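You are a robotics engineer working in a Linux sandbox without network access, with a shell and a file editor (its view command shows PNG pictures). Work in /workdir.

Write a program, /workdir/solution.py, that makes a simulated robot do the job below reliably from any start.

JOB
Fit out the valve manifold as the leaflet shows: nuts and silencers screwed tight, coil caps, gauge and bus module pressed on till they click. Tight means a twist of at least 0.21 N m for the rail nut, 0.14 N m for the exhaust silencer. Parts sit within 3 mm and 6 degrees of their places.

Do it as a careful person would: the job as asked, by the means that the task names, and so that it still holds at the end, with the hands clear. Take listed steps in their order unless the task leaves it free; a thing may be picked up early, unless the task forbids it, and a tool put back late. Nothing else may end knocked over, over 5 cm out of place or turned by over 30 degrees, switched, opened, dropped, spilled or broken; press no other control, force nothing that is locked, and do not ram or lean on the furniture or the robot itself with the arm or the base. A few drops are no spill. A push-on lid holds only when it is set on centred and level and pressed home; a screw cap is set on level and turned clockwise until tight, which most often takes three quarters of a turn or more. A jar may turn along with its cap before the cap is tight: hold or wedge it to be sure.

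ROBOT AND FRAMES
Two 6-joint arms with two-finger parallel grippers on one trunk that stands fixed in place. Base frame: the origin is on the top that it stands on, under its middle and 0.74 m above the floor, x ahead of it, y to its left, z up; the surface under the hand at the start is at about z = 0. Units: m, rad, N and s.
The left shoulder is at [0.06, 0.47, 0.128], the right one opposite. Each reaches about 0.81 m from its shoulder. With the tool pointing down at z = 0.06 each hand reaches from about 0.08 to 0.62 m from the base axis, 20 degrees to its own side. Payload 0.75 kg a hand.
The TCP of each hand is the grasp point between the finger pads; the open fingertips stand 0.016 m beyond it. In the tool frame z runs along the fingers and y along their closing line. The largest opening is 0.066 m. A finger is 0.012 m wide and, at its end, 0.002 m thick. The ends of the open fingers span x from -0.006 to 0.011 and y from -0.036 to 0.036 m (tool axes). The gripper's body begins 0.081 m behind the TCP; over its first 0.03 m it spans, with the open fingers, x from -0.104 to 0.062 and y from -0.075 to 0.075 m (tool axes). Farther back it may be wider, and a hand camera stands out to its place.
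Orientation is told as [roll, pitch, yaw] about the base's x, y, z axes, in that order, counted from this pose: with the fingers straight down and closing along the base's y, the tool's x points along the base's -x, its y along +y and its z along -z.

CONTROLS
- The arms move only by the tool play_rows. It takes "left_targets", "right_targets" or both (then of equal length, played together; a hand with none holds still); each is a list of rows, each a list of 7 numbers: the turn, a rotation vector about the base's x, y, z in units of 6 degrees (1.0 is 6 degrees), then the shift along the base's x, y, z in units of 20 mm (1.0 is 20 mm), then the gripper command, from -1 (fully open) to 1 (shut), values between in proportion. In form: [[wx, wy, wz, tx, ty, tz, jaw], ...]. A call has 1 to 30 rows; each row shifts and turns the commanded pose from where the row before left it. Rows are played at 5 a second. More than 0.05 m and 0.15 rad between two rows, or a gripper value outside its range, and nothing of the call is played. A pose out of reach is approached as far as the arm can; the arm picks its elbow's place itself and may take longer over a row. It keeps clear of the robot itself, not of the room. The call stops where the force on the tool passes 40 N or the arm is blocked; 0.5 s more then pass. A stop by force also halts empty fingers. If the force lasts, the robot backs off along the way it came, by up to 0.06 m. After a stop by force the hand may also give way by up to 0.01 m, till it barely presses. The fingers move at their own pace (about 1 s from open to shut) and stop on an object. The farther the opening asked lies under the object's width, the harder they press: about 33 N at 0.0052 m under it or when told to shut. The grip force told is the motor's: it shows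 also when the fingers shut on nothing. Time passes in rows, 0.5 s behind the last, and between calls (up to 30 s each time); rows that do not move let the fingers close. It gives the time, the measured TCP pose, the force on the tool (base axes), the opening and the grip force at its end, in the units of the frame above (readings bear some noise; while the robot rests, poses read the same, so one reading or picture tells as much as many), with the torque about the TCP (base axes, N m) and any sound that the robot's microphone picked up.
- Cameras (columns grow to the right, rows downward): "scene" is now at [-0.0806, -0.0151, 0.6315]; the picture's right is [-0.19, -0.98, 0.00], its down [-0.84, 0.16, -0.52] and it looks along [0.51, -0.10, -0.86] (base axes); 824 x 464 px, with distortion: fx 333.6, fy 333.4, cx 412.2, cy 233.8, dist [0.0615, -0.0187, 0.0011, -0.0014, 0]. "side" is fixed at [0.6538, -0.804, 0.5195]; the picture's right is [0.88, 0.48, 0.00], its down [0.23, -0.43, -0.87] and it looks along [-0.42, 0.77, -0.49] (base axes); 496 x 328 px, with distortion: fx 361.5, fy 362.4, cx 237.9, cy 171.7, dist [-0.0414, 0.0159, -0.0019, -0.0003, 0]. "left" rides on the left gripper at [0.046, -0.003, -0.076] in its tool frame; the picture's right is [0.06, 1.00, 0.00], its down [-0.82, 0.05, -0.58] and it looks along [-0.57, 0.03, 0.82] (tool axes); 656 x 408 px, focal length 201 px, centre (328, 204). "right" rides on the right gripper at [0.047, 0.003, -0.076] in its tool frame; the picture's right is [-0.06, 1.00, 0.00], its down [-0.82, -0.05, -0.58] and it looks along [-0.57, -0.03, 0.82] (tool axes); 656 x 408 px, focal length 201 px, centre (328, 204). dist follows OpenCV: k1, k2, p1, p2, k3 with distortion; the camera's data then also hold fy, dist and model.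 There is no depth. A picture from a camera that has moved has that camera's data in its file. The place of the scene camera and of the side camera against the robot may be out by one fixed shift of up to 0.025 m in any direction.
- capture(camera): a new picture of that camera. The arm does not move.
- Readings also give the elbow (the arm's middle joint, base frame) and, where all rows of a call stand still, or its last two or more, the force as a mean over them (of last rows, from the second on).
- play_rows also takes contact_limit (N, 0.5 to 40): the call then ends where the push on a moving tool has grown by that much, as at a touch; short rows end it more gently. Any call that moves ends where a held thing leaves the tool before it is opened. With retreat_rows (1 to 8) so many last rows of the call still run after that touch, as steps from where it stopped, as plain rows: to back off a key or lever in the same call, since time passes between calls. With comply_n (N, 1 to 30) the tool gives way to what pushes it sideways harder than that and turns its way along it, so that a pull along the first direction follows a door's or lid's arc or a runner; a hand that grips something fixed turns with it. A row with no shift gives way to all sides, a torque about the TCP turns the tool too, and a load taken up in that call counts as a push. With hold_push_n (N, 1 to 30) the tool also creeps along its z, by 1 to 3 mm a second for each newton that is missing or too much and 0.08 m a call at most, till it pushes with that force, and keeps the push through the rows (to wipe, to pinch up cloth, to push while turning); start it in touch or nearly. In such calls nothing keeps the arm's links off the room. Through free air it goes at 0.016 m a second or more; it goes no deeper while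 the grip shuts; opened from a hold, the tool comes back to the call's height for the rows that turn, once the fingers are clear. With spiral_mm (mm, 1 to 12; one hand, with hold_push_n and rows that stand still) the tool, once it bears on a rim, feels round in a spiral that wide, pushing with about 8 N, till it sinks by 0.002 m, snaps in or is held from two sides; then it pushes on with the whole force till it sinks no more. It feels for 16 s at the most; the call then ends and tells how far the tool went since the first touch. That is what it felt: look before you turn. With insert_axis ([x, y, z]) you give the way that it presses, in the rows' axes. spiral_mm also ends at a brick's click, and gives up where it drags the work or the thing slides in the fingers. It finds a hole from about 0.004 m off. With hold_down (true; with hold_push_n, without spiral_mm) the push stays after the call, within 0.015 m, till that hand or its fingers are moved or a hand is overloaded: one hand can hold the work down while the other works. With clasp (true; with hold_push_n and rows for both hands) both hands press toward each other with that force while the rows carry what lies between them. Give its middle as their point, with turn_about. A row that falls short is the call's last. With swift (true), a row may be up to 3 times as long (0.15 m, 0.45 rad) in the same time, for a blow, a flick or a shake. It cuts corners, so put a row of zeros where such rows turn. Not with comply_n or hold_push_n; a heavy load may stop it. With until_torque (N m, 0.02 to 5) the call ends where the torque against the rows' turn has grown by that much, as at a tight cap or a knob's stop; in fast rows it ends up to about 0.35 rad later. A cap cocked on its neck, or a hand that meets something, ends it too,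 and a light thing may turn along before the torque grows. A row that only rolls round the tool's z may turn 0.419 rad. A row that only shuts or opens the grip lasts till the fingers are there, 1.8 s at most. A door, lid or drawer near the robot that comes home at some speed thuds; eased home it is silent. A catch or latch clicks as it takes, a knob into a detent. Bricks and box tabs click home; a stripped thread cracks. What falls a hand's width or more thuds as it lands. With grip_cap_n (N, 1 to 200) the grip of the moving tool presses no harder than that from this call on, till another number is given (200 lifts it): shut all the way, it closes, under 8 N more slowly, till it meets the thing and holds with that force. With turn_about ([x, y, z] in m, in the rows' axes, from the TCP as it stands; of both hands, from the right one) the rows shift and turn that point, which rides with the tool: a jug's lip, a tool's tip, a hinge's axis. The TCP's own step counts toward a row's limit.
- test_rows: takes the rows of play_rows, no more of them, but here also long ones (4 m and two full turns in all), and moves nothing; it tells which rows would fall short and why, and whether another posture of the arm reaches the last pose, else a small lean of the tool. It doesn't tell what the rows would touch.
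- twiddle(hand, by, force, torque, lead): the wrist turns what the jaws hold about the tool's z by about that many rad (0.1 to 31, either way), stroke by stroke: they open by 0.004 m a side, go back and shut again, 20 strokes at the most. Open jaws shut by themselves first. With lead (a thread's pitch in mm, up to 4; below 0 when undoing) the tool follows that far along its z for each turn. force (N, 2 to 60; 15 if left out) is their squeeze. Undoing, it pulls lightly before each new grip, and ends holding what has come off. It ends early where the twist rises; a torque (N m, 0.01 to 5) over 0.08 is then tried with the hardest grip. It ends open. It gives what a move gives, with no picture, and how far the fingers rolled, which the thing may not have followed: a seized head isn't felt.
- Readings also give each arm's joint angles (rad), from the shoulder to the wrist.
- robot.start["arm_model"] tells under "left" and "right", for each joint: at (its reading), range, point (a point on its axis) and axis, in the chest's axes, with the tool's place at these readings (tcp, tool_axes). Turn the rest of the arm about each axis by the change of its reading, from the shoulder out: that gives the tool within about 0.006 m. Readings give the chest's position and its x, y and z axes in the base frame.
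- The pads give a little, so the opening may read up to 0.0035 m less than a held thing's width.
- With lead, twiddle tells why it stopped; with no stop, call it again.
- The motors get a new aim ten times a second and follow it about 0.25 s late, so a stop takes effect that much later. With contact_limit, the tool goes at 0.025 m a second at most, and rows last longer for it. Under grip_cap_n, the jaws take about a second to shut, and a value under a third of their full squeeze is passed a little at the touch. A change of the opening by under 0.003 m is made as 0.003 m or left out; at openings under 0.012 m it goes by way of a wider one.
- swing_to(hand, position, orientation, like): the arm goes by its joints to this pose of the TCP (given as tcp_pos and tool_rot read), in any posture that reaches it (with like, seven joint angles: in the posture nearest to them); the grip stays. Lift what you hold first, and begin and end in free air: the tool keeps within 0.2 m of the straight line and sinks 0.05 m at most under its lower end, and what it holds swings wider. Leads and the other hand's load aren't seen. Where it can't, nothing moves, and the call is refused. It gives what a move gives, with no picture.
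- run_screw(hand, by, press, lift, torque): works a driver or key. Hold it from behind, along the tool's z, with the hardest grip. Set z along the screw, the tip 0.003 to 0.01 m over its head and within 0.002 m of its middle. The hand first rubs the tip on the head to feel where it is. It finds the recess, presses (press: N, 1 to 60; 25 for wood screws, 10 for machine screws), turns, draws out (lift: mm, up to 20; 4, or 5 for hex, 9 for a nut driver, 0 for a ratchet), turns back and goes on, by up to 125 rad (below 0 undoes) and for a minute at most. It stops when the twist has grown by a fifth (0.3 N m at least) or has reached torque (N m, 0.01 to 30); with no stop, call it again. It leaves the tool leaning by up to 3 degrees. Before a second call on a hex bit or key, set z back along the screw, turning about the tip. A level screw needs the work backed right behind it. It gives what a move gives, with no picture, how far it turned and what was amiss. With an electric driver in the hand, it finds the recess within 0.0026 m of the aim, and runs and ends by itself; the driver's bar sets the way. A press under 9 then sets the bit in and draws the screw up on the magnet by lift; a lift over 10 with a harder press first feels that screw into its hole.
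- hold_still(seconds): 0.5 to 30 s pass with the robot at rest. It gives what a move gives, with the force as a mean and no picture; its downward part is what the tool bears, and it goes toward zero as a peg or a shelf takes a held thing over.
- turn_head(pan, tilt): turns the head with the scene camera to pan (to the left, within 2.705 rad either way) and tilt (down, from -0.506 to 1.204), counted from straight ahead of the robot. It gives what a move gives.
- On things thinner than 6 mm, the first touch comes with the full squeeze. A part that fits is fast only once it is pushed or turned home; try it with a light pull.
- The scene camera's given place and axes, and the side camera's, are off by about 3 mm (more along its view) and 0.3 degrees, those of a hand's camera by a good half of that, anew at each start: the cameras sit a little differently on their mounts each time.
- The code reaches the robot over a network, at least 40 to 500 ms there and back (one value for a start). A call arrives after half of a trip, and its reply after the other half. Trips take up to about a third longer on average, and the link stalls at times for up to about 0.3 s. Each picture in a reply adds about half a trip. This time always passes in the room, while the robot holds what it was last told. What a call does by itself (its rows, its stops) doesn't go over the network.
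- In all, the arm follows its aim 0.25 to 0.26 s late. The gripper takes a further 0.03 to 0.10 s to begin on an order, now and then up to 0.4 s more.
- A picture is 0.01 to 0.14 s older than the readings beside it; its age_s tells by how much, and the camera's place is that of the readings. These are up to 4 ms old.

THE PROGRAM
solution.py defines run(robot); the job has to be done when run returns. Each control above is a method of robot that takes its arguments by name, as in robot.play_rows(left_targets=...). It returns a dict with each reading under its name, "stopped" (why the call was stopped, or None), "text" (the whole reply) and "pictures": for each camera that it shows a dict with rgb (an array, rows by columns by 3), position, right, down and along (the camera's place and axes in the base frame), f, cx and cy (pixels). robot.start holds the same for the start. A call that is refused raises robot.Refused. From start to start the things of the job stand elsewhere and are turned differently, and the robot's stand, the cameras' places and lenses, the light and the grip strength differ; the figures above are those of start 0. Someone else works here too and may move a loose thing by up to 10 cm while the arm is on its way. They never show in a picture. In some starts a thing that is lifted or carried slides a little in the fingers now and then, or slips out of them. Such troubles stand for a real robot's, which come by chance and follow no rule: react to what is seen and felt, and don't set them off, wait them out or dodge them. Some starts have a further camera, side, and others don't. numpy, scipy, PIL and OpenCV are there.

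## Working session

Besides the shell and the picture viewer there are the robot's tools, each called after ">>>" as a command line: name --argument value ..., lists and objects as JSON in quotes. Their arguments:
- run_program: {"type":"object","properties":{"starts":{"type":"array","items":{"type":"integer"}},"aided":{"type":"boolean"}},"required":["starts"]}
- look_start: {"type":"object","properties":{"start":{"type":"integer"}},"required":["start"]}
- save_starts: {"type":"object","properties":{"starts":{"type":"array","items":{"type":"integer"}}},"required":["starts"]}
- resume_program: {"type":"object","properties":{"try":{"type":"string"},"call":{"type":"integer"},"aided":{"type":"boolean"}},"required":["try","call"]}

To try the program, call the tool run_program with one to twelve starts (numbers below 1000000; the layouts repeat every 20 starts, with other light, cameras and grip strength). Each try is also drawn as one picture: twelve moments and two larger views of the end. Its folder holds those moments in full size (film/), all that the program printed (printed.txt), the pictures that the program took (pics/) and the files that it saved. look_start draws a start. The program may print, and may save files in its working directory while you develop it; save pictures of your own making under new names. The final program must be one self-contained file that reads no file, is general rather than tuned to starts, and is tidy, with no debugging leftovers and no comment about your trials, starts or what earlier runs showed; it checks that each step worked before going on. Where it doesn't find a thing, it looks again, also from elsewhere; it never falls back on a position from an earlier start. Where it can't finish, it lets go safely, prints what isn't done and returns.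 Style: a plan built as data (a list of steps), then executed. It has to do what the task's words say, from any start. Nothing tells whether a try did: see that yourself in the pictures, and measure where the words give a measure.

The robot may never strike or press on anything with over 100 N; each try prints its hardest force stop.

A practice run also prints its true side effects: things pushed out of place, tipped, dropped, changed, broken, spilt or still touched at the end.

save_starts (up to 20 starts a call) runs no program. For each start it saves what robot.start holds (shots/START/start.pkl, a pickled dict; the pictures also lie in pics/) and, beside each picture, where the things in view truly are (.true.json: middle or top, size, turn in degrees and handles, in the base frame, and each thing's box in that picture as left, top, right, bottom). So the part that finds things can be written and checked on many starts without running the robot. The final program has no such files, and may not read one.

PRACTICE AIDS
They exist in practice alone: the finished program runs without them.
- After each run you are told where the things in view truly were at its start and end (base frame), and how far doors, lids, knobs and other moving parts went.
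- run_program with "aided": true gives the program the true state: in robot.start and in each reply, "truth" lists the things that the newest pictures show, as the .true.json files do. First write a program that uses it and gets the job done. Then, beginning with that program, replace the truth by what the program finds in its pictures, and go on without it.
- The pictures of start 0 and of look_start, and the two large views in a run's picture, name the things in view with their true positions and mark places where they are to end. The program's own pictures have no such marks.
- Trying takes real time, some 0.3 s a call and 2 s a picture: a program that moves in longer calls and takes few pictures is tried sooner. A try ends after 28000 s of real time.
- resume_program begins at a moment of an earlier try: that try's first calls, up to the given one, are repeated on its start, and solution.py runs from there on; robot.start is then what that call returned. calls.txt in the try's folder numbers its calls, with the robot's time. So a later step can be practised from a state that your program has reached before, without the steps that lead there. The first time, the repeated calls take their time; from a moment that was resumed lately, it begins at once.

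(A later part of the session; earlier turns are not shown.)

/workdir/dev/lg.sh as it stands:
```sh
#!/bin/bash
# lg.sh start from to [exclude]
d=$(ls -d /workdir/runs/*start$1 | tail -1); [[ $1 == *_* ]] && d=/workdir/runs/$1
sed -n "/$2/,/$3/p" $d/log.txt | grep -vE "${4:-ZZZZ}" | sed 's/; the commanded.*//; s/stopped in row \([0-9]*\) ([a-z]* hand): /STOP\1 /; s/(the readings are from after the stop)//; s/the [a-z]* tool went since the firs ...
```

```bash
cd /workdir && cat src/d_vision.py src/f_search.py
```

```text
# ------------------------------------------------------------------------------------ pictures

def sample(image, uv):
    """The image's values at the places uv, an array of any shape that ends in (column, row)."""
    flat = np.nan_to_num(uv.reshape(-1, 2)).clip(-9, 9999).astype("f4")
    grid = np.resize(flat, (len(flat) // 256 + 1, 256, 2))
    values = cv2.remap(image, grid, None, cv2.INTER_LINEAR, borderMode=cv2.BORDER_REPLICATE)
    values = values.reshape(-1, *image.shape[2:])[:len(flat)]
    return values.reshape(*uv.shape[:-1], *image.shape[2:])


def camera_pose(data):
    axes = np.array([data["right"], data["down"], data["along"]]).T
    return pose(rot(rotvec(axes)), data["position"])


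class Picture:
    """One picture with its camera. A hand's camera also knows its fingers, which hide things."""

    MEANS, SPREADS = (np.array(column, "f4") for column in zip(*PALETTE.values()))

    def __init__(self, data, camera=None, riders=(), placed=()):
        self.rgb = np.asarray(data["rgb"], "f4")
        self.size = np.array(self.rgb.shape[1::-1])
        self.focal = np.array([data["f"], data.get("fy", data["f"])])
        self.centre = np.array([data["cx"], data["cy"]]) - 0.5
        self.dist = np.array(data.get("dist", np.zeros(5)), float)
        self.pose = camera_pose(data) if camera is None else camera
        self.data = data  # DEV
        self.riders = list(riders)
        self.table = self.table_colour(placed)  # DEV
        self.smooth = cv2.GaussianBlur(self.rgb / self.table_colour(placed), (0, 0), 0.6)
        red, green, blue = cv2.split(np.log(self.smooth + 0.08))
        red, blue = red - green, blue - green
        damping = 1 / np.sqrt(1 + 2 * (red * red + blue * blue))
        self.tones = cv2.merge([red * damping, blue * damping, np.log(self.smooth.mean(2) + 0.08)])

    def table_colour(self, placed):
        """The colour of the bare table where it is well lit."""
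        uv = np.mgrid[2:self.size[0]:6, 2:self.size[1]:6].reshape(2, -1).T
        pixels = sample(cv2.blur(self.rgb, (5, 5)), uv) + 1
        pale = (pixels.max(1) < 2.2 * pixels.min(1)) & (pixels[:, 1] > 60)
        near = pale & (np.abs(self.on_level(uv, 0)[:, :2] - [0.3, 0]) < [0.32, 0.54]).all(1)
        bare = near & ~self.cover(placed, margin=12)[uv[:, 1], uv[:, 0]]
        pixels = pixels[next((mask for mask in (bare, near, pale) if mask.sum() > 80), ...)]
        return np.median(pixels[pixels[:, 1] >= np.median(pixels[:, 1])], axis=0)

    def project(self, points):
        """Pixels of points in the camera's frame."""
        xy = points[..., :2] / np.maximum(points[..., 2:], 1e-3)
        if self.dist.any():
            k1, k2, p1, p2, k3 = self.dist
            r2 = np.minimum((xy ** 2).sum(-1, keepdims=True), 3.5)
            radial = 1 + r2 * (k1 + r2 * (k2 + r2 * k3)) + 2 * (xy @ [[p2], [p1]])
            xy = xy * radial + r2 * [p2, p1]
        return xy * self.focal + self.centre

    def pixels(self, points):
        return self.project(apply(inverse(self.pose), points))

    def rays(self, uv):
        """Unit rays, in the camera's frame, through pixels."""
        xy = (np.reshape(uv, (-1, 2)) - self.centre) / self.focal
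        if self.dist.any() and len(xy):
            xy = cv2.undistortPoints(xy[:, None], np.eye(3), self.dist)[:, 0]
        return unit(np.c_[xy, np.ones(len(xy))])

    def on_level(self, uv, height):
        """The points at a height that the pixels show."""
        rays, eye = self.rays(uv) @ self.pose[:3, :3].T, self.pose[:3, 3]
        return eye + rays * ((height - eye[2]) / np.minimum(rays[:, 2:], -1e-3))

    def holds(self, uv, margin=3):
        return ((uv >= margin) & (uv < self.size - margin)).all(-1)

    def likeness(self, tones, colour):
        """How well tones go with a colour, from 0 to 1."""
        misfit = (((tones - self.MEANS[colour]) / self.SPREADS[colour]) ** 2).sum(-1)
        return 1 / (1 + (misfit / 12) ** 2)

    @cached_property
    def shares(self):
        """For each colour a map of how likely each pixel is to show it."""
        tones = cv2.split(self.tones)
        maps = []
        for means, spreads in zip(self.MEANS, self.SPREADS):
            misfit = sum(np.square((t - m) / s) for t, m, s in zip(tones, means, spreads))
            maps.append(1 / np.square(np.square(1 + misfit / 8)))
        maps = np.array(maps)
        return (maps / np.maximum(maps.max(0), 0.02)).astype("f2")

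    def cover(self, placed, colours=PALETTE, margin=2):
        """A mask of the pixels taken by those solids of the placed shapes that have the colours."""
        mask = np.zeros(self.size[::-1], "u1")
        wanted = [COLOUR[name] for name in colours]
        for shape, T in self.in_view(placed):
            for solid in shape.solids:
                corners = apply(T, solid.corners)
                if solid.colour in wanted and corners[:, 2].max() > 0.02:
                    uv = np.rint(self.project(corners)).clip(-30000, 30000).astype("i4")
                    cv2.fillConvexPoly(mask, cv2.convexHull(uv), 1)
        return cv2.dilate(mask, np.ones((2 * margin + 1,) * 2, "u1")) > 0

    def behind_or_before(self, shape, T, placed, slack=0.03):
        """Those placed shapes that may overlap a shape in the picture."""
        def cone(shape, T, slack=0.0):
            ray = apply(T, shape.middle) - self.pose[:3, 3]
            sine = (shape.radius + slack) / norm(ray)
            return unit(ray), np.arcsin(sine) if sine < 1 else np.pi

        axis, width = cone(shape, T, slack)
        return [other for other in placed for ray, spread in [cone(*other)]
                if np.arccos(np.clip(axis @ ray, -1, 1)) < width + spread]

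    def in_view(self, placed):
        """The (shape, pose) pairs in the camera's frame, followed by what rides with it."""
        to_camera = inverse(self.pose)
        return [(shape, to_camera @ T) for shape, T in placed] + self.riders


@dataclass
class Outline:
    """The visible edge points of some placed shapes.

    sides holds the colours due on either side of each, beyond tells which side is off the
    shape, and scale is the number of pixels to a millimetre.
    """
    owner: np.ndarray
    local: np.ndarray
    uv: np.ndarray
    normal: np.ndarray
    weight: np.ndarray
    sides: np.ndarray
    beyond: np.ndarray
    scale: np.ndarray


def outline(picture, placed, tracked, gap=1.3, most=2000):
    """The outline of those placed shapes whose indices are in tracked."""
    placed = picture.in_view(placed)
    owner, local, points, ends = [], [], [], []
    for k in tracked:
        shape, T = placed[k]
        edges = shape.edges[shape.edges_facing(inverse(T)[:3, 3])]
        owner.append(np.full(len(edges), k))
        local.append(edges[:, 0])
        points.append(apply(T, edges[:, 0]))
        ends.append(apply(T, edges[:, 0] + edges[:, 1]))
    owner, local, points, ends = map(np.concatenate, (owner, local, points, ends))
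    uv = picture.project(points)
    along = picture.project(ends) - uv
    keep = np.flatnonzero(picture.holds(uv) & (points[:, 2] > 0.02))
    keep = keep[::len(keep) // most + 1]
    owner, local, points, uv, along = (a[keep] for a in (owner, local, points, uv, along))
    normal = unit(along[:, ::-1] * [1, -1])
    probes = np.concatenate([uv, uv - gap * normal, uv + gap * normal])
    ranges, colour, face, hit = (a.reshape(3, len(uv), *a.shape[1:])
                                 for a in cast(placed, np.zeros(3), picture.rays(probes)))
    keep = ranges[0] > norm(points, axis=1) - 0.7 * MM
    keep &= (hit[1] == owner) | (hit[2] == owner)
    alike = colour[1] == colour[2]
    keep &= ~alike | (((face[1] * face[2]).sum(1) < 0.5) & (colour[1] != COLOUR["black"]))
    weight = np.minimum(norm(along, axis=1) / 3, 1.2) * np.where(alike, 0.4, 1.0)
    columns = (owner, local, uv, normal, weight, colour[1:].T, (hit[1:] != owner).T,
               picture.focal[0] * MM / points[:, 2])
    return Outline(*(column[keep] for column in columns))


def edge_candidates(picture, line, span, count=3):
    """The best edges across each outline point: their offsets, merits and steps in brightness."""
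    steps = np.arange(-span - 3, span + 3.01, 0.5)
    places = line.uv[:, None] + steps[:, None] * line.normal[:, None]
    aside = line.normal[:, None, ::-1] * [0.9, -0.9]
    profile = sum(sample(picture.smooth, places + k * aside) for k in (-1, 0, 1)) / 3
    change = profile[:, 3:] + profile[:, 2:-1] - profile[:, 1:-2] - profile[:, :-3]
    strength = norm(change, axis=2)
    tones = sample(picture.tones, places)
    likeness = [picture.likeness(tones, line.sides[:, k, None]) for k in (0, 1)]
    before, after = (np.maximum(likeness[k], 0.35 * line.beyond[:, k, None] * (1 - likeness[1 - k]))
                     for k in (0, 1))
    left, middle, right = strength[:, 3:-5], strength[:, 4:-4], strength[:, 5:-3]
    agreement = (np.maximum(before[:, :-11], before[:, 2:-9])
                 * np.maximum(after[:, 9:-2], after[:, 11:]))
    merit = middle ** 2 / (middle ** 2 + 0.12 ** 2) * agreement
    merit *= (middle > left) & (middle >= right)
    vertex = 0.25 * (right - left) / np.maximum(2 * middle - left - right, 1e-6)
    offsets = steps[5:-6] + 0.25 + vertex.clip(-0.25, 0.25)
    shade = profile.mean(2) + 0.03
    contrast = (shade[:, 10:-1] - shade[:, 1:-10]) / (shade[:, 10:-1] + shade[:, 1:-10])
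    best = np.argsort(-merit, axis=1)[:, :count]
    return [np.take_along_axis(a, best, 1) for a in (offsets, merit, contrast)]


def leeway(degrees, millimetres):
    """A freedom to turn about and shift along x, y and z by so much."""
    spreads = np.r_[np.broadcast_to(degrees, 3) * DEG, np.broadcast_to(millimetres, 3) * MM]
    return np.diag(spreads)[:, spreads > 0]


@dataclass
class Sighting:
    """A shape to match to a picture.

    freedom is a 6 x n matrix whose columns are the twists, about the shape's middle, by which
    its pose is in doubt; None means that it stands still in the room. A carried shape moves
    with the camera. support and extent come out of the match: the share of its outline that was
    found, and how much outline was due.
    """
    shape: Shape
    pose: np.ndarray
    freedom: np.ndarray = None
    carried: bool = False
    trust: float = 1.0
    support: float = 0.0
    extent: float = 0.0
    doubt: np.ndarray = None


def match(picture, sightings, camera_freedom=None, pivot=None, spans=(7, 3, 2)):
    """Moves the camera and the sightings so that their outlines fall on the picture's edges.

    The camera's freedom is about pivot. Gives the covariance that is left of its twist.
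    """
    camera_freedom = np.zeros((6, 0)) if camera_freedom is None else camera_freedom
    pivot = picture.pose[:3, 3].copy() if pivot is None else pivot
    freedoms = [camera_freedom] + [np.zeros((6, 0)) if s.freedom is None else s.freedom
                                   for s in sightings]
    stops = np.cumsum([0] + [f.shape[1] for f in freedoms])
    slots = [slice(a, b) for a, b in zip(stops, stops[1:])]
    camera, starts = picture.pose.copy(), [s.pose.copy() for s in sightings]
    middles = [apply(s.pose, s.shape.middle) for s in sightings]
    tracked = [k for k, s in enumerate(sightings) if s.trust > 0]
    trust = np.array([s.trust for s in sightings])
    state = np.zeros(stops[-1] + 1)
    information = np.eye(len(state))

    def place():
        motion = nudge(camera_freedom @ state[slots[0]], pivot)
        picture.pose = motion @ camera
        for s, start, middle, freedom, slot in zip(sightings, starts, middles, freedoms[1:],
                                                   slots[1:]):
            s.pose = nudge(freedom @ state[slot], middle) @ start if freedom.size else start
            if s.carried:
                s.pose = motion @ s.pose

    def linearise(line):
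        """How far each point now lies along its search line, and the slopes of that."""
        points = np.zeros_like(line.local)
        for k in tracked:
            points[line.owner == k] = apply(sightings[k].pose, line.local[line.owner == k])
        seen = apply(inverse(picture.pose), points)
        across = line.normal * picture.focal / seen[:, 2:]
        pull = np.c_[across, -(across * seen[:, :2]).sum(1) / seen[:, 2]] @ picture.pose[:3, :3].T
        slopes = np.zeros((len(points), len(state)))
        for k in tracked:
            rows = line.owner == k
            movers = [(1, middles[k], k + 1)] + [(-1, pivot, 0)] * (not sightings[k].carried)
            for sign, centre, index in movers:
                if freedoms[index].size:
                    lever = np.c_[np.cross(points[rows] - centre, pull[rows]), pull[rows]]
                    slopes[rows, slots[index]] = sign * lever @ freedoms[index]
        return ((picture.project(seen) - line.uv) * line.normal).sum(1), slopes

    for span in spans:
        line = outline(picture, [(s.shape, s.pose) for s in sightings], tracked)
        if len(line.uv) < 3:
            found = np.zeros(len(line.uv))
            break
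        offsets, merit, contrast = edge_candidates(picture, line, span)
        slack = np.hypot(1.0, 0.45 * line.scale)[:, None]
        for width in np.geomspace(span / 2, 0.55, 6 if span > 3 else 3):
            moved, slopes = linearise(line)
            gaps = offsets - moved[:, None] - BLOOM * state[-1] * contrast
            shares = merit * np.exp(-0.5 * (gaps / width) ** 2)
            found = np.minimum(2.5 * (merit * (np.abs(gaps) < slack)).max(1), 1)
            total = shares.sum(1) + 1e-9
            slopes[:, -1] = BLOOM * (shares * contrast).sum(1) / total
            weight = line.weight * trust[line.owner] * total / (total + 0.15) / width ** 2
            information = slopes.T @ (slopes * weight[:, None]) + np.eye(len(state))
            wanted = (shares * gaps).sum(1) / total
            state += np.linalg.solve(information, slopes.T @ (weight * wanted) - state)
            place()
    covariance = np.linalg.inv(information)
    doubts = [f @ covariance[slot, slot] @ f.T for f, slot in zip(freedoms, slots)]
    for k in tracked:
        weight = line.weight * (line.owner == k) * (line.sides[:, 0] != line.sides[:, 1])
        sightings[k].extent = weight.sum()
        sightings[k].support = weight @ found / max(weight.sum(), 1e-9)
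        sightings[k].doubt = doubts[k + 1]
    picture.bloom = BLOOM * state[-1]  # DEV
    return doubts[0]


BLOOM = 0.3


def best_turn(picture, placed, turns, gap):
    """Which of some turns of the camera best lays the first shape's colours on the picture.

    Looks gap pixels to either side of the outline. Gives the score, from 0 to 1, and the turn.
    """
    line = outline(picture, placed, [0], gap, most=260)
    keep = line.sides[:, 0] != line.sides[:, 1]
    if keep.sum() < 8:
        return 0.0, np.eye(3)
    score = line.weight[keep] / line.weight[keep].sum()
    for side, sign in enumerate((-1, 1)):
        rays = picture.rays(line.uv[keep] + sign * gap * line.normal[keep])
        uv = picture.project(rays.astype("f4") @ turns)
        column, row = np.rint(uv).clip(0, picture.size - 1).astype(int).transpose(2, 0, 1)
        share, other = (picture.shares[line.sides[keep, k], row, column] for k in (side, 1 - side))
        share = np.maximum(share, 0.7 * line.beyond[keep, side] * (1 - other))
        score = score * np.where(picture.holds(uv), share, 0.5)
    score = score.sum(1)
    return score.max(), turns[score.argmax()].astype(float)


def turns_about(ray, step, count, rolls=(0,)):
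    """A grid of turns that swing a ray aside by up to count steps, and roll about it."""
    axes = rot_between(UP, unit(ray)) * step
    steps = range(-count, count + 1)
    return np.array([rot(axes @ v) for v in itertools.product(steps, steps, rolls)], "f4")


def turn_to_fit(picture, placed, reach):
    """Turns a camera that may be far off, by up to reach, till the first shape roughly fits."""
    ray = apply(inverse(picture.pose), placed[0][1][:3, 3])
    for step, gap in ((reach / 7, 3.5), (reach / 20, 2.0)):
        _, turn = best_turn(picture, placed, turns_about(ray, step, 7, range(-4, 5, 2)), gap)
        picture.pose = picture.pose @ pose(rot(rotvec(turn)))


def scan(picture, shape, poses, others, reach, step):
    """Slides each of some poses, level, by up to reach; gives (score, pose) pairs, best first."""
    results, turns, aimed = [], None, None
    for T in poses:
        middle = apply(T, shape.middle)
        ray = apply(inverse(picture.pose), middle)
        if aimed is None or norm(ray - aimed) > 0.02:
            turns, aimed = turns_about(ray, step / norm(ray), round(reach / step)), ray
        gap = max(1.3, 0.8 * step * picture.focal[0] / norm(ray))
        score, turn = best_turn(picture, [(shape, T)] + others, turns, gap)
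        found = picture.on_level(picture.project(ray @ turn), middle[2])[0]
        results.append((score, shift(*(found - middle)) @ T))
    return sorted(results, key=lambda result: -result[0])


# ------------------------------------------------------------------------------------ searching

NO_TURN = np.eye(3, dtype="f4")[None]
CELL = 2.5 * MM
LOOKALIKES = {"black": ("black", "slate"), "metal": ("metal", "slate", "white", "black"),
              "brass": ("brass", "yellow"), "yellow": ("brass", "yellow")}


def find_manifold(picture):
    """The manifold's pose in a picture of the whole table, or None."""
    poses = [pose(rot_z(-90 * DEG), (x, y, 0))
             for x in np.arange(0.2, 0.5, 0.08) for y in np.arange(-0.24, 0.25, 0.08)]
    rough = scan(picture, MANIFOLD, poses, [], 0.044, 0.004)[:3]
    poses = [T @ pose(rot_z(angle * DEG)) for _, T in rough for angle in range(-6, 7, 2)]
    best = scan(picture, MANIFOLD, poses, [], 0.01, 0.002)[0][1]
    sighting = Sighting(MANIFOLD, best, leeway((0, 0, 2), (10, 10, 0)))
    match(picture, [sighting], leeway(0.3, 6), spans=(3, 2))
    return sighting.pose if sighting.support > 0.6 else None


def find_leaflet(picture, manifold):
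    """The pose of the leaflet, which stands behind the manifold."""
    poses = [manifold @ pose(rot_z(angle * DEG), (x, 0.235, 0))
             for x in np.arange(-0.24, 0.25, 0.06) for angle in (-6, -2, 2, 6)]
    best = scan(picture, LEAFLET, poses, [], 0.04, 0.005)[0][1]
    sighting = Sighting(LEAFLET, best, leeway((0, 0, 3), (8, 8, 0)))
    match(picture, [sighting], spans=(4, 2))
    return sighting.pose


def exposure(picture, shape, T, others):
    """The share of a shape that lies in the picture with nothing before it."""
    points = apply(inverse(picture.pose) @ T, shape.edges[::4, 0])
    ranges = cast(picture.in_view(others + [(shape, T)]), np.zeros(3), unit(points))
    free = (ranges[3] == len(others)) | (ranges[0] > norm(points, axis=1) - MM)
    return np.mean(free & picture.holds(picture.project(points)) & (points[:, 2] > 0.02))


def refine(picture, shape, T, others, freedom):
    """Matches one shape to a picture; gives how well it fits, from 0 to 1, and its pose."""
    sighting = Sighting(shape, T, freedom)
    match(picture, [sighting] + [Sighting(*other, trust=0) for other in others], spans=(4, 2))
    gap = np.hypot(1.5, picture.focal[0] * 1.2 * MM / norm(T[:3, 3] - picture.pose[:3, 3]))
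    colours, _ = best_turn(picture, [(shape, sighting.pose)] + others, NO_TURN, gap)
    shown = sighting.extent / (sighting.extent + 1.5)
    return shown * np.sqrt(colours * sighting.support), sighting.pose


ON_LEVEL = leeway((0.3, 0.3, 8), (5, 5, 0.4))


def spun(T, shape, angle):
    """A pose turned about the upright through its shape's middle."""
    return nudge(np.r_[UP * angle, 0, 0, 0], apply(T, shape.middle)) @ T


def best_fit(picture, shape, poses, others, reach):
    """The best fit of a shape that lies within reach of one of some rough poses."""
    others = picture.behind_or_before(shape, poses[0], others)
    fine = 2.5 * MM / shape.radius
    fits = []
    for _, rough in scan(picture, shape, poses, others, reach, 3 * MM)[:2]:
        nearby = [spun(rough, shape, k * fine) for k in (0, -1, 1)]
        T = scan(picture, shape, nearby, others, 4.5 * MM, 1.5 * MM)[0][1]
        fits.append(refine(picture, shape, T, others, ON_LEVEL))
    return max(fits, key=lambda fit: fit[0])


def patches(picture, kind, manifold, placed):
    """Yields places on the table that show a kind's colour for no known reason, clearest first.

    Each comes as a pose; for the rail it also tells the direction.
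    """
    leaflet = [pair for pair in placed if pair[0] is LEAFLET]
    alike = LOOKALIKES.get(kind.colour, [kind.colour])
    known = picture.cover(placed, alike) | picture.cover(leaflet)
    odd = ((picture.shares[COLOUR[kind.colour]] > 0.8) & ~known).astype("f4")
    x, y = np.meshgrid(np.arange(-0.64, 0.64, CELL), np.arange(-0.40, 0.38, CELL))
    ground = np.stack([x, y, DECK * MM * ((np.abs(x) < 0.145) & (np.abs(y) < 0.073))], -1)
    seen = apply(inverse(picture.pose) @ manifold, ground * [1, 1, 0] + kind.shape.middle * UP)
    uv = picture.project(seen)
    plan = sample(odd, uv) * picture.holds(uv) * (seen[..., 2] > 0.02)
    size = max(3, round(0.8 * (kind.shape.high - kind.shape.low)[:2].min() / CELL))
    if kind is RAIL:
        angles = np.arange(0, 180, 3) * DEG
        along, across = np.meshgrid(*[np.arange(-54, 55)] * 2)
        bars = [(np.abs(across * np.cos(a) - along * np.sin(a)) < 3) & (np.hypot(along, across) < 54)
                for a in angles]
        layers = (cv2.filter2D(plan, -1, bar.astype("f4") / bar.sum()) for bar in bars)
    else:
        angles, layers = [0], [cv2.blur(plan, (size, size)) - 0.8 * cv2.blur(plan, (33, 33))]
    density, direction = np.zeros_like(plan), np.zeros_like(plan)
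    for angle, layer in zip(angles, layers):
        direction[layer > density], density = angle, np.maximum(density, layer)
    density = cv2.GaussianBlur(density, (0, 0), 1.5)
    for _ in range(3 * kind.count + 6):
        row, column = np.unravel_index(density.argmax(), density.shape)
        if density[row, column] < 0.16:
            return
        cv2.circle(density, (int(column), int(row)), 9, 0, -1)
        yield manifold @ pose(rot_z(direction[row, column]), ground[row, column] * [1, 1, 0])


def identify(picture, kind, spot, others, fallen):
    """The best fit of a kind of part at a spot, either upright or fallen over."""
    if kind is RAIL:
        steps = [pose(rot_z(angle * DEG)) @ shift(x)
                 for x in (0, -0.04, 0.04, -0.08, 0.08) for angle in (0, -2.5, 2.5)]
    else:
        steps = [pose(rot_z(angle * DEG)) for angle in range(0, 360 // (1 if fallen else kind.folds), 15)]
    rests = kind.rests[1:] if fallen else kind.rests[:1]
    poses = [spot @ step @ rest for rest in rests for step in steps]
    return best_fit(picture, kind.shape, poses, others, 0.03 if kind is GAUGE else 0.021)
```

```bash
cd /workdir && dev/lg.sh 65 "===== clamp rail" "===== coil cap" "pic |hand sup|load sup|check" | head -190
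```

```text
===== clamp rail 0
212.8 l n9 [450.8 28.4 73.8] F [5. -6. 5.] Mz -0.03 op 36.0/0
214.9 l n5 [449.1 28. 22.8] F [2. -4. 6.] Mz -0.02 op 36.0/0
215.8 l n1 [449.8 28.3 20.3] F [-15. 16. 0.] Mz -0.03 op 36.0/0
 pick miss [-0.2 0.2 0.] cost 1.4
217.0 l n1 [450.4 28. 20.5] F [-20. 21. -0.] Mz 0.02 op 17.3/33
220.3 l n13 [253.2 106.1 119.8] F [4. -4. 4.] Mz 0.03 op 17.3/33
221.7 l n1 [252.7 107.5 119.] F [9. -16. -1.] Mz -0.02 op 17.3/33
222.6 l n1 [252.5 107.3 119.] F [-7. 10. -5.] Mz -0.03 op 17.3/33
223.4 l n1 [253.1 106.8 120.4] F [-8. 12. -4.] Mz 0.05 op 17.3/33
 hover r[-0.1 0.2 0.2] t[0.1 -0.4 37.6] ([0.252, 0.102, 0.106], -90.0, 0, [0.1, 0.112])
226.5 l n11 [252.6 105.5 82.3] F [2. -3. 11.] Mz -0.06 op 17.3/33
 down r[0.1 0.1 -0.1] t[-1.1 0.3 -0.5] ([0.252, 0.101, 0.068], -90.0, 0, [0.062, 0.074])
227.6 l n1 [252.6 105.5 82.3] F [2. -3. 6.] Mz -0.07 op 17.3/33
228.6 l n1 [252.3 105.4 82.2] F [1. -1. 2.] Mz 0.01 op 28.3/0
230.1 l n4 [253.8 105. 127.7] F [1. 0. -8.] Mz 0.04 op 28.3/0
 placed 0.93 r[0. 0.5 -0.] t[-0.3 0.1 -1.3] ([0.252, 0.101, 0.068], -90.0, 0, [0.062, 0.074]) [252.9 104.9 60.7]
===== rail nut 0
233.8 l n13 [357.6 440.4 79.6] F [1. -0. 6.] Mz -0.06 op 46.3/0
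236.2 l n6 [359.6 441.9 19.7] F [3. 1. 6.] Mz -0.12 op 46.3/0
237.1 l n1 [358.4 442. 17.8] F [-3. 1. 3.] Mz -0.01 op 46.3/0
237.9 l n1 [359.9 441.9 20.1] F [-0. 1. -10.] Mz 0.01 op 46.3/0
 pick miss [0.6 0.8 0.6] cost 0.0
239.1 l n1 [360.9 441.4 21.6] F [3. 1. -1.] Mz -0.03 op 26.4/33
242.3 l n12 [254.9 227.8 122.6] F [2. 0. 6.] Mz -0.06 op 26.4/33
243.5 l n1 [251.7 226.8 118.2] F [2. -0. 6.] Mz 0.01 op 26.4/33
 hover r[0.3 -0.2 -0.1] t[0.6 0. 23.7] ([0.252, 0.221, 0.105], 52.0, 0, [0.097, 0.113])
245.7 l n6 [251.9 227.5 101.2] F [1. -2. 18.] Mz -0.07 op 26.3/33
 down r[0.4 -0.1 -0.9] t[-0.1 0.2 7.4] ([0.252, 0.222, 0.089], 48.0, 0, [0.081, 0.097])
247.0 l n1 [250.7 227.6 96.7] F [0. -1. 6.] Mz -0.02 op 37.2/0
249.5 l n9 [250.5 229.4 93.9] F [-1. 3. 1.] Mz -0.06 op 37.2/0
250.3 l n1 [250.9 226.6 99.1] F [0. 1. -10.] Mz 0.06 op 37.2/0
251.2 l n1 [250.9 226.8 100.7] F [1. -3. -9.] Mz 0.04 op 37.2/0
252.0 l n1 [251.2 226.8 101.2] F [-0. -1. -8.] Mz -0.02 op 37.2/0
 seen 0.66 r[-0.6 0.1 -1.4] t[-0. -0.1 8.2] ecc [-0.3 -0.5 20.3] ([0.252, 0.222, 0.089], 48.0, 0, [0.081, 0.097])
253.4 l n1 [251.8 226.4 101.6] F [0. -2. -4.] Mz -0.07 op 26.7/33
258.0 l n12 until_torque=0.15 [252.5 227.2 100.8] F [0. 1. -10.] Mz 0.10 op 26.7/33
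 stroke 0 turned 4.67 lag 0.023
259.0 l n1 [252.6 227. 101.1] F [0. -0. -7.] Mz 0.02 op 36.7/0
262.0 l n12 [253.6 224.2 103.] F [4. -3. -5.] Mz 0.01 op 36.7/0
262.9 l n1 [251. 226.5 100.7] F [4. -3. 3.] Mz 0.01 op 36.7/0
263.7 l n1 [250.7 227.4 99.8] F [-2. -1. 5.] Mz 0.05 op 36.7/0
264.5 l n1 [250.9 227.5 99.6] F [-8. 8. -3.] Mz 0.02 op 36.7/0
 seen 0.67 r[-0.2 0.2 -1.2] t[0.1 -0.1 6.9] ecc [0.6 -0.7 20.2] ([0.252, 0.222, 0.089], 139.0, 0, [0.081, 0.097])
265.9 l n1 [251.7 227.1 100.3] F [-6. 8. 1.] Mz -0.01 op 26.8/34
269.0 l n12 until_torque=0.15 [251.7 226.8 99.4] F [-4. 4. 2.] Mz 0.08 op 26.8/33
 stroke 1 turned 4.69 lag 0.010
270.0 l n1 [252.1 226.4 99.4] F [-4. 3. 0.] Mz -0.03 op 36.8/0
273.0 l n12 [253.9 224.6 99.3] F [3. -3. 5.] Mz -0.02 op 36.8/0
273.8 l n1 [252.6 227.1 98.7] F [9. -11. -0.] Mz 0.06 op 36.8/0
274.8 l n1 [251.2 227.1 98.9] F [9. -11. 0.] Mz 0.02 op 36.8/0
 seen 0.67 r[-0.2 -0.1 -0.7] t[0.2 0.1 6.2] ecc [0.2 -0.6 20.1] ([0.252, 0.222, 0.088], -130.0, 0, [0.08, 0.096])
276.1 l n1 [251.7 227.3 98.9] F [10. -11. -0.] Mz -0.08 op 26.8/33
279.9 l n12 until_torque=0.15 [251.7 227.1 98.7] F [7. -7. -1.] Mz 0.09 op 26.8/33
 stroke 2 turned 4.68 lag 0.011
280.9 l n1 [250.7 227.6 98.6] F [4. -5. -2.] Mz -0.01 op 36.8/0
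284.2 l n12 [250.2 227.5 98.7] F [6. -6. -2.] Mz -0.02 op 36.8/0
285.0 l n1 [251.5 226. 99.1] F [-8. 9. -2.] Mz 0.06 op 36.8/0
285.8 l n1 [252.3 226.5 98.7] F [-8. 9. -3.] Mz -0.01 op 36.8/0
286.6 l n1 [252.6 226.8 98.7] F [9. -11. -0.] Mz -0.08 op 36.8/0
 seen 0.68 r[-0.3 0.2 -0.3] t[0.2 -0. 5.3] ecc [0.2 1. 20.8] ([0.252, 0.222, 0.087], -39.0, 0, [0.079, 0.095])
287.9 l n1 [251.9 227. 98.8] F [8. -10. 0.] Mz -0.01 op 26.8/33
292.3 l n12 until_torque=0.15 [251.7 226.9 97.9] F [11. -14. 0.] Mz 0.05 op 26.8/33
 stroke 3 turned 4.69 lag 0.009
293.3 l n1 [251.7 227.9 97.6] F [7. -6. -3.] Mz 0.06 op 36.8/0
296.3 l n12 [251.2 227.8 97.6] F [6. -9. -1.] Mz 0.01 op 36.8/0
297.3 l n1 [251.3 227.5 97.5] F [-5. 6. 0.] Mz 0.07 op 36.8/0
 seen 0.67 r[-0.1 -0. 0.2] t[0. 0. 4.1] ecc [0.4 -0.4 20.8] ([0.252, 0.222, 0.086], 53.0, 0, [0.078, 0.094])
298.6 l n1 [251.8 227.8 97.1] F [-5. 7. 1.] Mz 0.10 op 26.8/33
301.6 l n12 until_torque=0.15 [251.2 227.1 96.4] F [-4. 6. -1.] Mz 0.08 op 26.8/33
 stroke 4 turned 4.68 lag 0.012
302.7 l n1 [251.2 226.4 96.5] F [-2. 1. 1.] Mz 0.00 op 36.8/0
305.7 l n12 [251.6 226.4 96.6] F [-0. 0. 2.] Mz -0.07 op 36.8/0
 seen 0.68 r[0.2 -0.1 0.6] t[0.1 0.1 3.4] ecc [-0.4 -0.2 20.7] ([0.252, 0.222, 0.085], 145.0, 0, [0.077, 0.093])
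307.0 l n1 [251.7 226.4 96.6] F [-0. 3. 0.] Mz -0.04 op 26.8/33
311.2 l n12 until_torque=0.15 [252.2 227. 95.8] F [-3. 3. 0.] Mz 0.01 op 26.8/32
 stroke 5 turned 4.70 lag -0.001
312.2 l n1 [252. 226.7 95.9] F [-2. 5. 1.] Mz -0.05 op 36.8/0
315.4 l n12 [251.5 226. 95.9] F [-2. 3. -0.] Mz -0.09 op 36.8/0
316.2 l n1 [251.2 226.3 96.1] F [8. -11. -0.] Mz 0.02 op 36.8/0
317.0 l n1 [251.9 227.2 96.] F [7. -10. -2.] Mz -0.02 op 36.8/0
 seen 0.67 r[-0.1 0.1 1.2] t[0. 0. 2.6] ecc [0.3 0. 20.9] ([0.252, 0.222, 0.084], -124.0, 0, [0.076, 0.092])
318.3 l n1 [251.8 227.3 96.] F [8. -10. 1.] Mz -0.12 op 26.8/33
322.2 l n12 until_torque=0.15 [251.5 227. 95.3] F [4. -7. 0.] Mz 0.04 op 26.8/33
 stroke 6 turned 4.68 lag 0.015
323.2 l n1 [251.9 227.4 95.3] F [4. -7. -2.] Mz 0.09 op 36.8/0
326.2 l n12 [252.9 228.9 95.] F [6. -8. -3.] Mz 0.00 op 36.8/0
327.0 l n1 [251.9 228.1 95.5] F [-7. 11. -3.] Mz -0.02 op 36.8/0
327.8 l n1 [251.7 226.9 95.1] F [-7. 10. -2.] Mz 0.03 op 36.8/0
 seen 0.71 r[0.2 0. 1.6] t[0.2 0.1 1.5] ecc [0.2 -0.2 21.1] ([0.252, 0.222, 0.083], -33.0, 0, [0.075, 0.091])
329.2 l n1 [251.8 226.7 95.3] F [-7. 10. -0.] Mz 0.14 op 26.7/33
332.2 l n12 until_torque=0.15 [251.9 226.9 94.3] F [-4. 5. 4.] Mz -0.02 op 26.7/33
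 stroke 7 turned 4.69 lag 0.012
333.2 l n1 [252.2 225.8 94.4] F [-4. 4. 2.] Mz 0.00 op 36.7/0
336.4 l n12 [252.3 224.6 94.3] F [0. 0. 2.] Mz -0.01 op 36.7/0
337.2 l n1 [251.1 227. 93.5] F [8. -12. -1.] Mz 0.05 op 36.7/0
 seen 0.73 r[0.3 -0.1 1.2] t[0.3 0.3 0.6] ecc [0.2 -1. 20.4] ([0.252, 0.222, 0.082], 59.0, 0, [0.074, 0.09])
338.5 l n1 [251.7 227.6 93.7] F [10. -13. 0.] Mz -0.05 op 26.7/33
344.1 l n12 until_torque=0.15 [255.4 227.8 93.5] F [3. -1. 1.] Mz -0.04 op 26.1/33 STOP12 the torque grew by the amount asked
 stroke 8 turned 4.38 lag 0.000
344.9 l n1 [255.4 227.8 93.6] F [2. 1. 1.] Mz -0.02 op 26.1/33
346.1 l n3 [255.4 227.8 93.6] F [4. 1. 0.] Mz -0.01 op 26.1/32
 tighten q 4.373 lag 0.021
347.0 l n1 [255.4 227.8 93.6] F [2. 0. 0.] Mz 0.07 op 26.1/34
348.2 l n3 [255.4 227.8 93.6] F [2. 0. -0.] Mz 0.12 op 26.1/33
 tighten q 4.380 lag 0.029
349.0 l n1 [255.3 227.7 93.6] F [2. -0. 0.] Mz 0.07 op 26.1/33
350.2 l n3 [255.4 227.7 93.6] F [1. 1. -0.] Mz 0.06 op 26.1/33
 tighten q 4.404 lag 0.022
351.1 l n1 [255.5 227.7 93.6] F [3. 1. 1.] Mz 0.10 op 26.1/33
352.3 l n3 [255.5 227.7 93.6] F [3. 0. 0.] Mz 0.09 op 26.1/33
 tighten q 4.410 lag 0.029
353.1 l n1 [255.4 227.6 93.6] F [2. 0. 0.] Mz 0.07 op 26.1/33
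354.3 l n3 [255.4 227.6 93.6] F [2. 1. 0.] Mz 0.11 op 26.1/33
 tighten q 4.429 lag 0.026
355.1 l n1 [255.4 227.6 93.6] F [1. 2. 0.] Mz 0.06 op 26.1/33
356.3 l n3 [255.4 227.6 93.6] F [1. 1. -0.] Mz 0.09 op 26.1/33
 tighten q 4.448 lag 0.024
357.2 l n1 [255.5 227.5 93.6] F [3. 0. -0.] Mz 0.04 op 26.1/33
358.4 l n3 [255.5 227.5 93.6] F [1. -0. 0.] Mz 0.06 op 26.1/33
 tighten q 4.475 lag 0.026
359.2 l n1 [255.6 227.4 93.6] F [3. -0. 0.] Mz 0.05 op 26.1/33
360.4 l n3 [255.6 227.3 93.6] F [2. -0. 1.] Mz 0.11 op 26.1/33
 tighten q 4.505 lag 0.026
361.2 l n1 [255.5 227.1 93.9] F [0. 2. -0.] Mz 0.05 op 26.1/33
362.5 l n3 [255.5 227.1 93.9] F [-1. 3. 0.] Mz 0.07 op 26.1/32
 tighten q 4.538 lag 0.021
363.3 l n1 [255.4 227. 93.8] F [4. -3. 0.] Mz 0.04 op 26.1/32
364.5 l n3 [255.4 227. 93.8] F [3. -2. -0.] Mz 0.01 op 26.0/33
 tighten q 4.571 lag 0.021
365.5 l n1 [254.4 227.1 93.6] F [3. -2. 1.] Mz 0.03 op 37.1/0
368.5 l n12 [250.9 228.3 94.8] F [-8. 9. -3.] Mz 0.01 op 37.1/0
369.4 l n1 [248.6 227.5 95.5] F [-4. 3. -7.] Mz 0.00 op 37.1/0
370.2 l n1 [252.3 226.6 96.2] F [5. -7. -1.] Mz 0.00 op 37.1/0
371.0 l n1 [253.6 225.3 96.4] F [7. -7. 2.] Mz -0.03 op 37.1/0
 seen 0.78 r[-0.3 0.1 -0.9] t[0.1 0. 0.4] ecc [-1.5 2.1 23.4] ([0.252, 0.222, 0.081], -176.0, 0, [0.073, 0.089])
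372.3 l n1 [251.3 224.5 95.5] F [2. -6. 4.] Mz -0.05 op 26.0/33
373.4 l n12 until_torque=0.15 [249.4 221.3 95.5] F [-2. -1. -3.] Mz -0.10 op 25.1/33 STOP3 the torque grew by the amount asked
 stroke 9 turned 0.24 lag 0.000
374.2 l n1 [249.5 221.2 95.5] F [2. -9. 1.] Mz 0.04 op 25.1/33
375.4 l n3 [249.5 221.2 95.5] F [2. -8. 2.] Mz -0.02 op 25.1/34
 tighten q 0.234 lag 0.018
376.2 l n1 [249.4 221.2 95.5] F [-3. -3. 1.] Mz 0.03 op 25.1/33
377.5 l n3 [249.4 221.2 95.5] F [-3. -1. 0.] Mz 0.08 op 25.1/33
 tighten q 0.250 lag 0.018
378.3 l n1 [249.4 221.3 95.5] F [-1. -6. 4.] Mz 0.08 op 25.0/33
379.5 l n3 [249.4 221.2 95.5] F [0. -6. 1.] Mz 0.01 op 25.0/33
 tighten q 0.276 lag 0.012
380.3 l n1 [249.3 221.2 95.5] F [0. -5. -0.] Mz 0.07 op 25.0/33
381.6 l n3 [249.3 221.2 95.5] F [0. -5. 0.] Mz 0.06 op 25.0/33
 tighten q 0.277 lag 0.023
382.4 l n1 [249.2 221.3 95.5] F [-3. -2. -0.] Mz 0.07 op 25.0/33
383.6 l n3 [249.2 221.3 95.5] F [-4. -2. -2.] Mz 0.05 op 25.0/33
 tighten q 0.296 lag 0.019
384.4 l n1 [249.1 221.3 95.5] F [3. -10. 2.] Mz -0.01 op 25.0/33
385.6 l n3 [249.1 221.3 95.5] F [3. -9. 2.] Mz 0.02 op 25.0/33
 tighten q 0.312 lag 0.018
386.4 l n1 [248.9 221.3 95.5] F [3. -8. 2.] Mz 0.07 op 25.0/33
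387.6 l n3 [248.9 221.3 95.5] F [2. -8. 2.] Mz 0.01 op 25.0/33
 tighten q 0.345 lag 0.017
388.5 l n1 [248.6 221.2 95.5] F [-1. -4. 0.] Mz 0.09 op 25.0/33
389.7 l n3 [248.5 221.2 95.5] F [-2. -4. -0.] Mz 0.07 op 25.0/33
 tighten q 0.366 lag 0.023
390.5 l n1 [248.4 221.2 95.4] F [-3. -4. 3.] Mz 0.07 op 25.0/33
391.7 l n3 [248.3 221.2 95.4] F [-2. -5. 1.] Mz 0.03 op 25.0/33
 tighten q 0.401 lag 0.018
392.5 l n1 [248.2 221.3 95.4] F [-2. -4. 4.] Mz 0.12 op 24.8/33
393.8 l n3 [248.2 221.3 95.4] F [-1. -4. 2.] Mz 0.04 op 24.8/33
 tighten q 0.424 lag 0.026
394.8 l n1 [250.5 223. 95.2] F [-2. 0. -0.] Mz 0.04 op 36.8/0
395.8 l n2 [251.6 223.9 95.4] F [1. 1. 0.] Mz 0.02 op 36.8/0
396.7 l n1 [255.2 228.4 95.1] F [2. -4. 2.] Mz 0.05 op 36.8/0
397.5 l n1 [253. 227.6 94.8] F [2. 0. 3.] Mz 0.00 op 36.8/0
398.4 l n1 [252.1 226.8 94.7] F [3. -2. 5.] Mz -0.04 op 36.8/0
 seen 0.76 r[-0.1 0.1 -1.2] t[0.3 -0.1 -0.2] ecc [0.1 0.5 22.4] ([0.252, 0.222, 0.081], -176.0, 0, [0.073, 0.089])
399.6 l n1 [251.6 226.7 94.5] F [3. -1. 5.] Mz 0.00 op 26.3/33
400.7 l n12 until_torque=0.15 [250.8 224. 94.5] F [-2. -1. -9.] Mz -0.05 op 26.3/33 STOP3 the torque grew by the amount asked
 stroke 10 turned 0.17 lag 0.000
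401.5 l n1 [250.9 224. 94.4] F [-2. -1. -5.] Mz 0.12 op 26.3/33
402.7 l n3 [250.9 223.9 94.4] F [-1. 0. -6.] Mz 0.13 op 26.3/33
 tighten q 0.167 lag 0.015
403.6 l n1 [250.8 224. 94.4] F [-1. -3. -4.] Mz 0.05 op 26.3/33
404.8 l n3 [250.8 224. 94.5] F [-0. -3. -4.] Mz 0.05 op 26.3/33
 tighten q 0.189 lag 0.006
405.6 l n1 [250.8 224. 94.5] F [-3. 0. -5.] Mz 0.10 op 26.3/33
406.8 l n3 [250.7 224. 94.5] F [-2. -0. -5.] Mz 0.14 op 26.3/33
 tighten q 0.200 lag 0.010
407.6 l n1 [250.7 224. 94.4] F [1. -6. 1.] Mz 0.02 op 26.3/33
408.8 l n3 [250.7 224. 94.4] F [0. -5. 1.] Mz 0.02 op 26.3/33
 tighten q 0.219 lag 0.008
```

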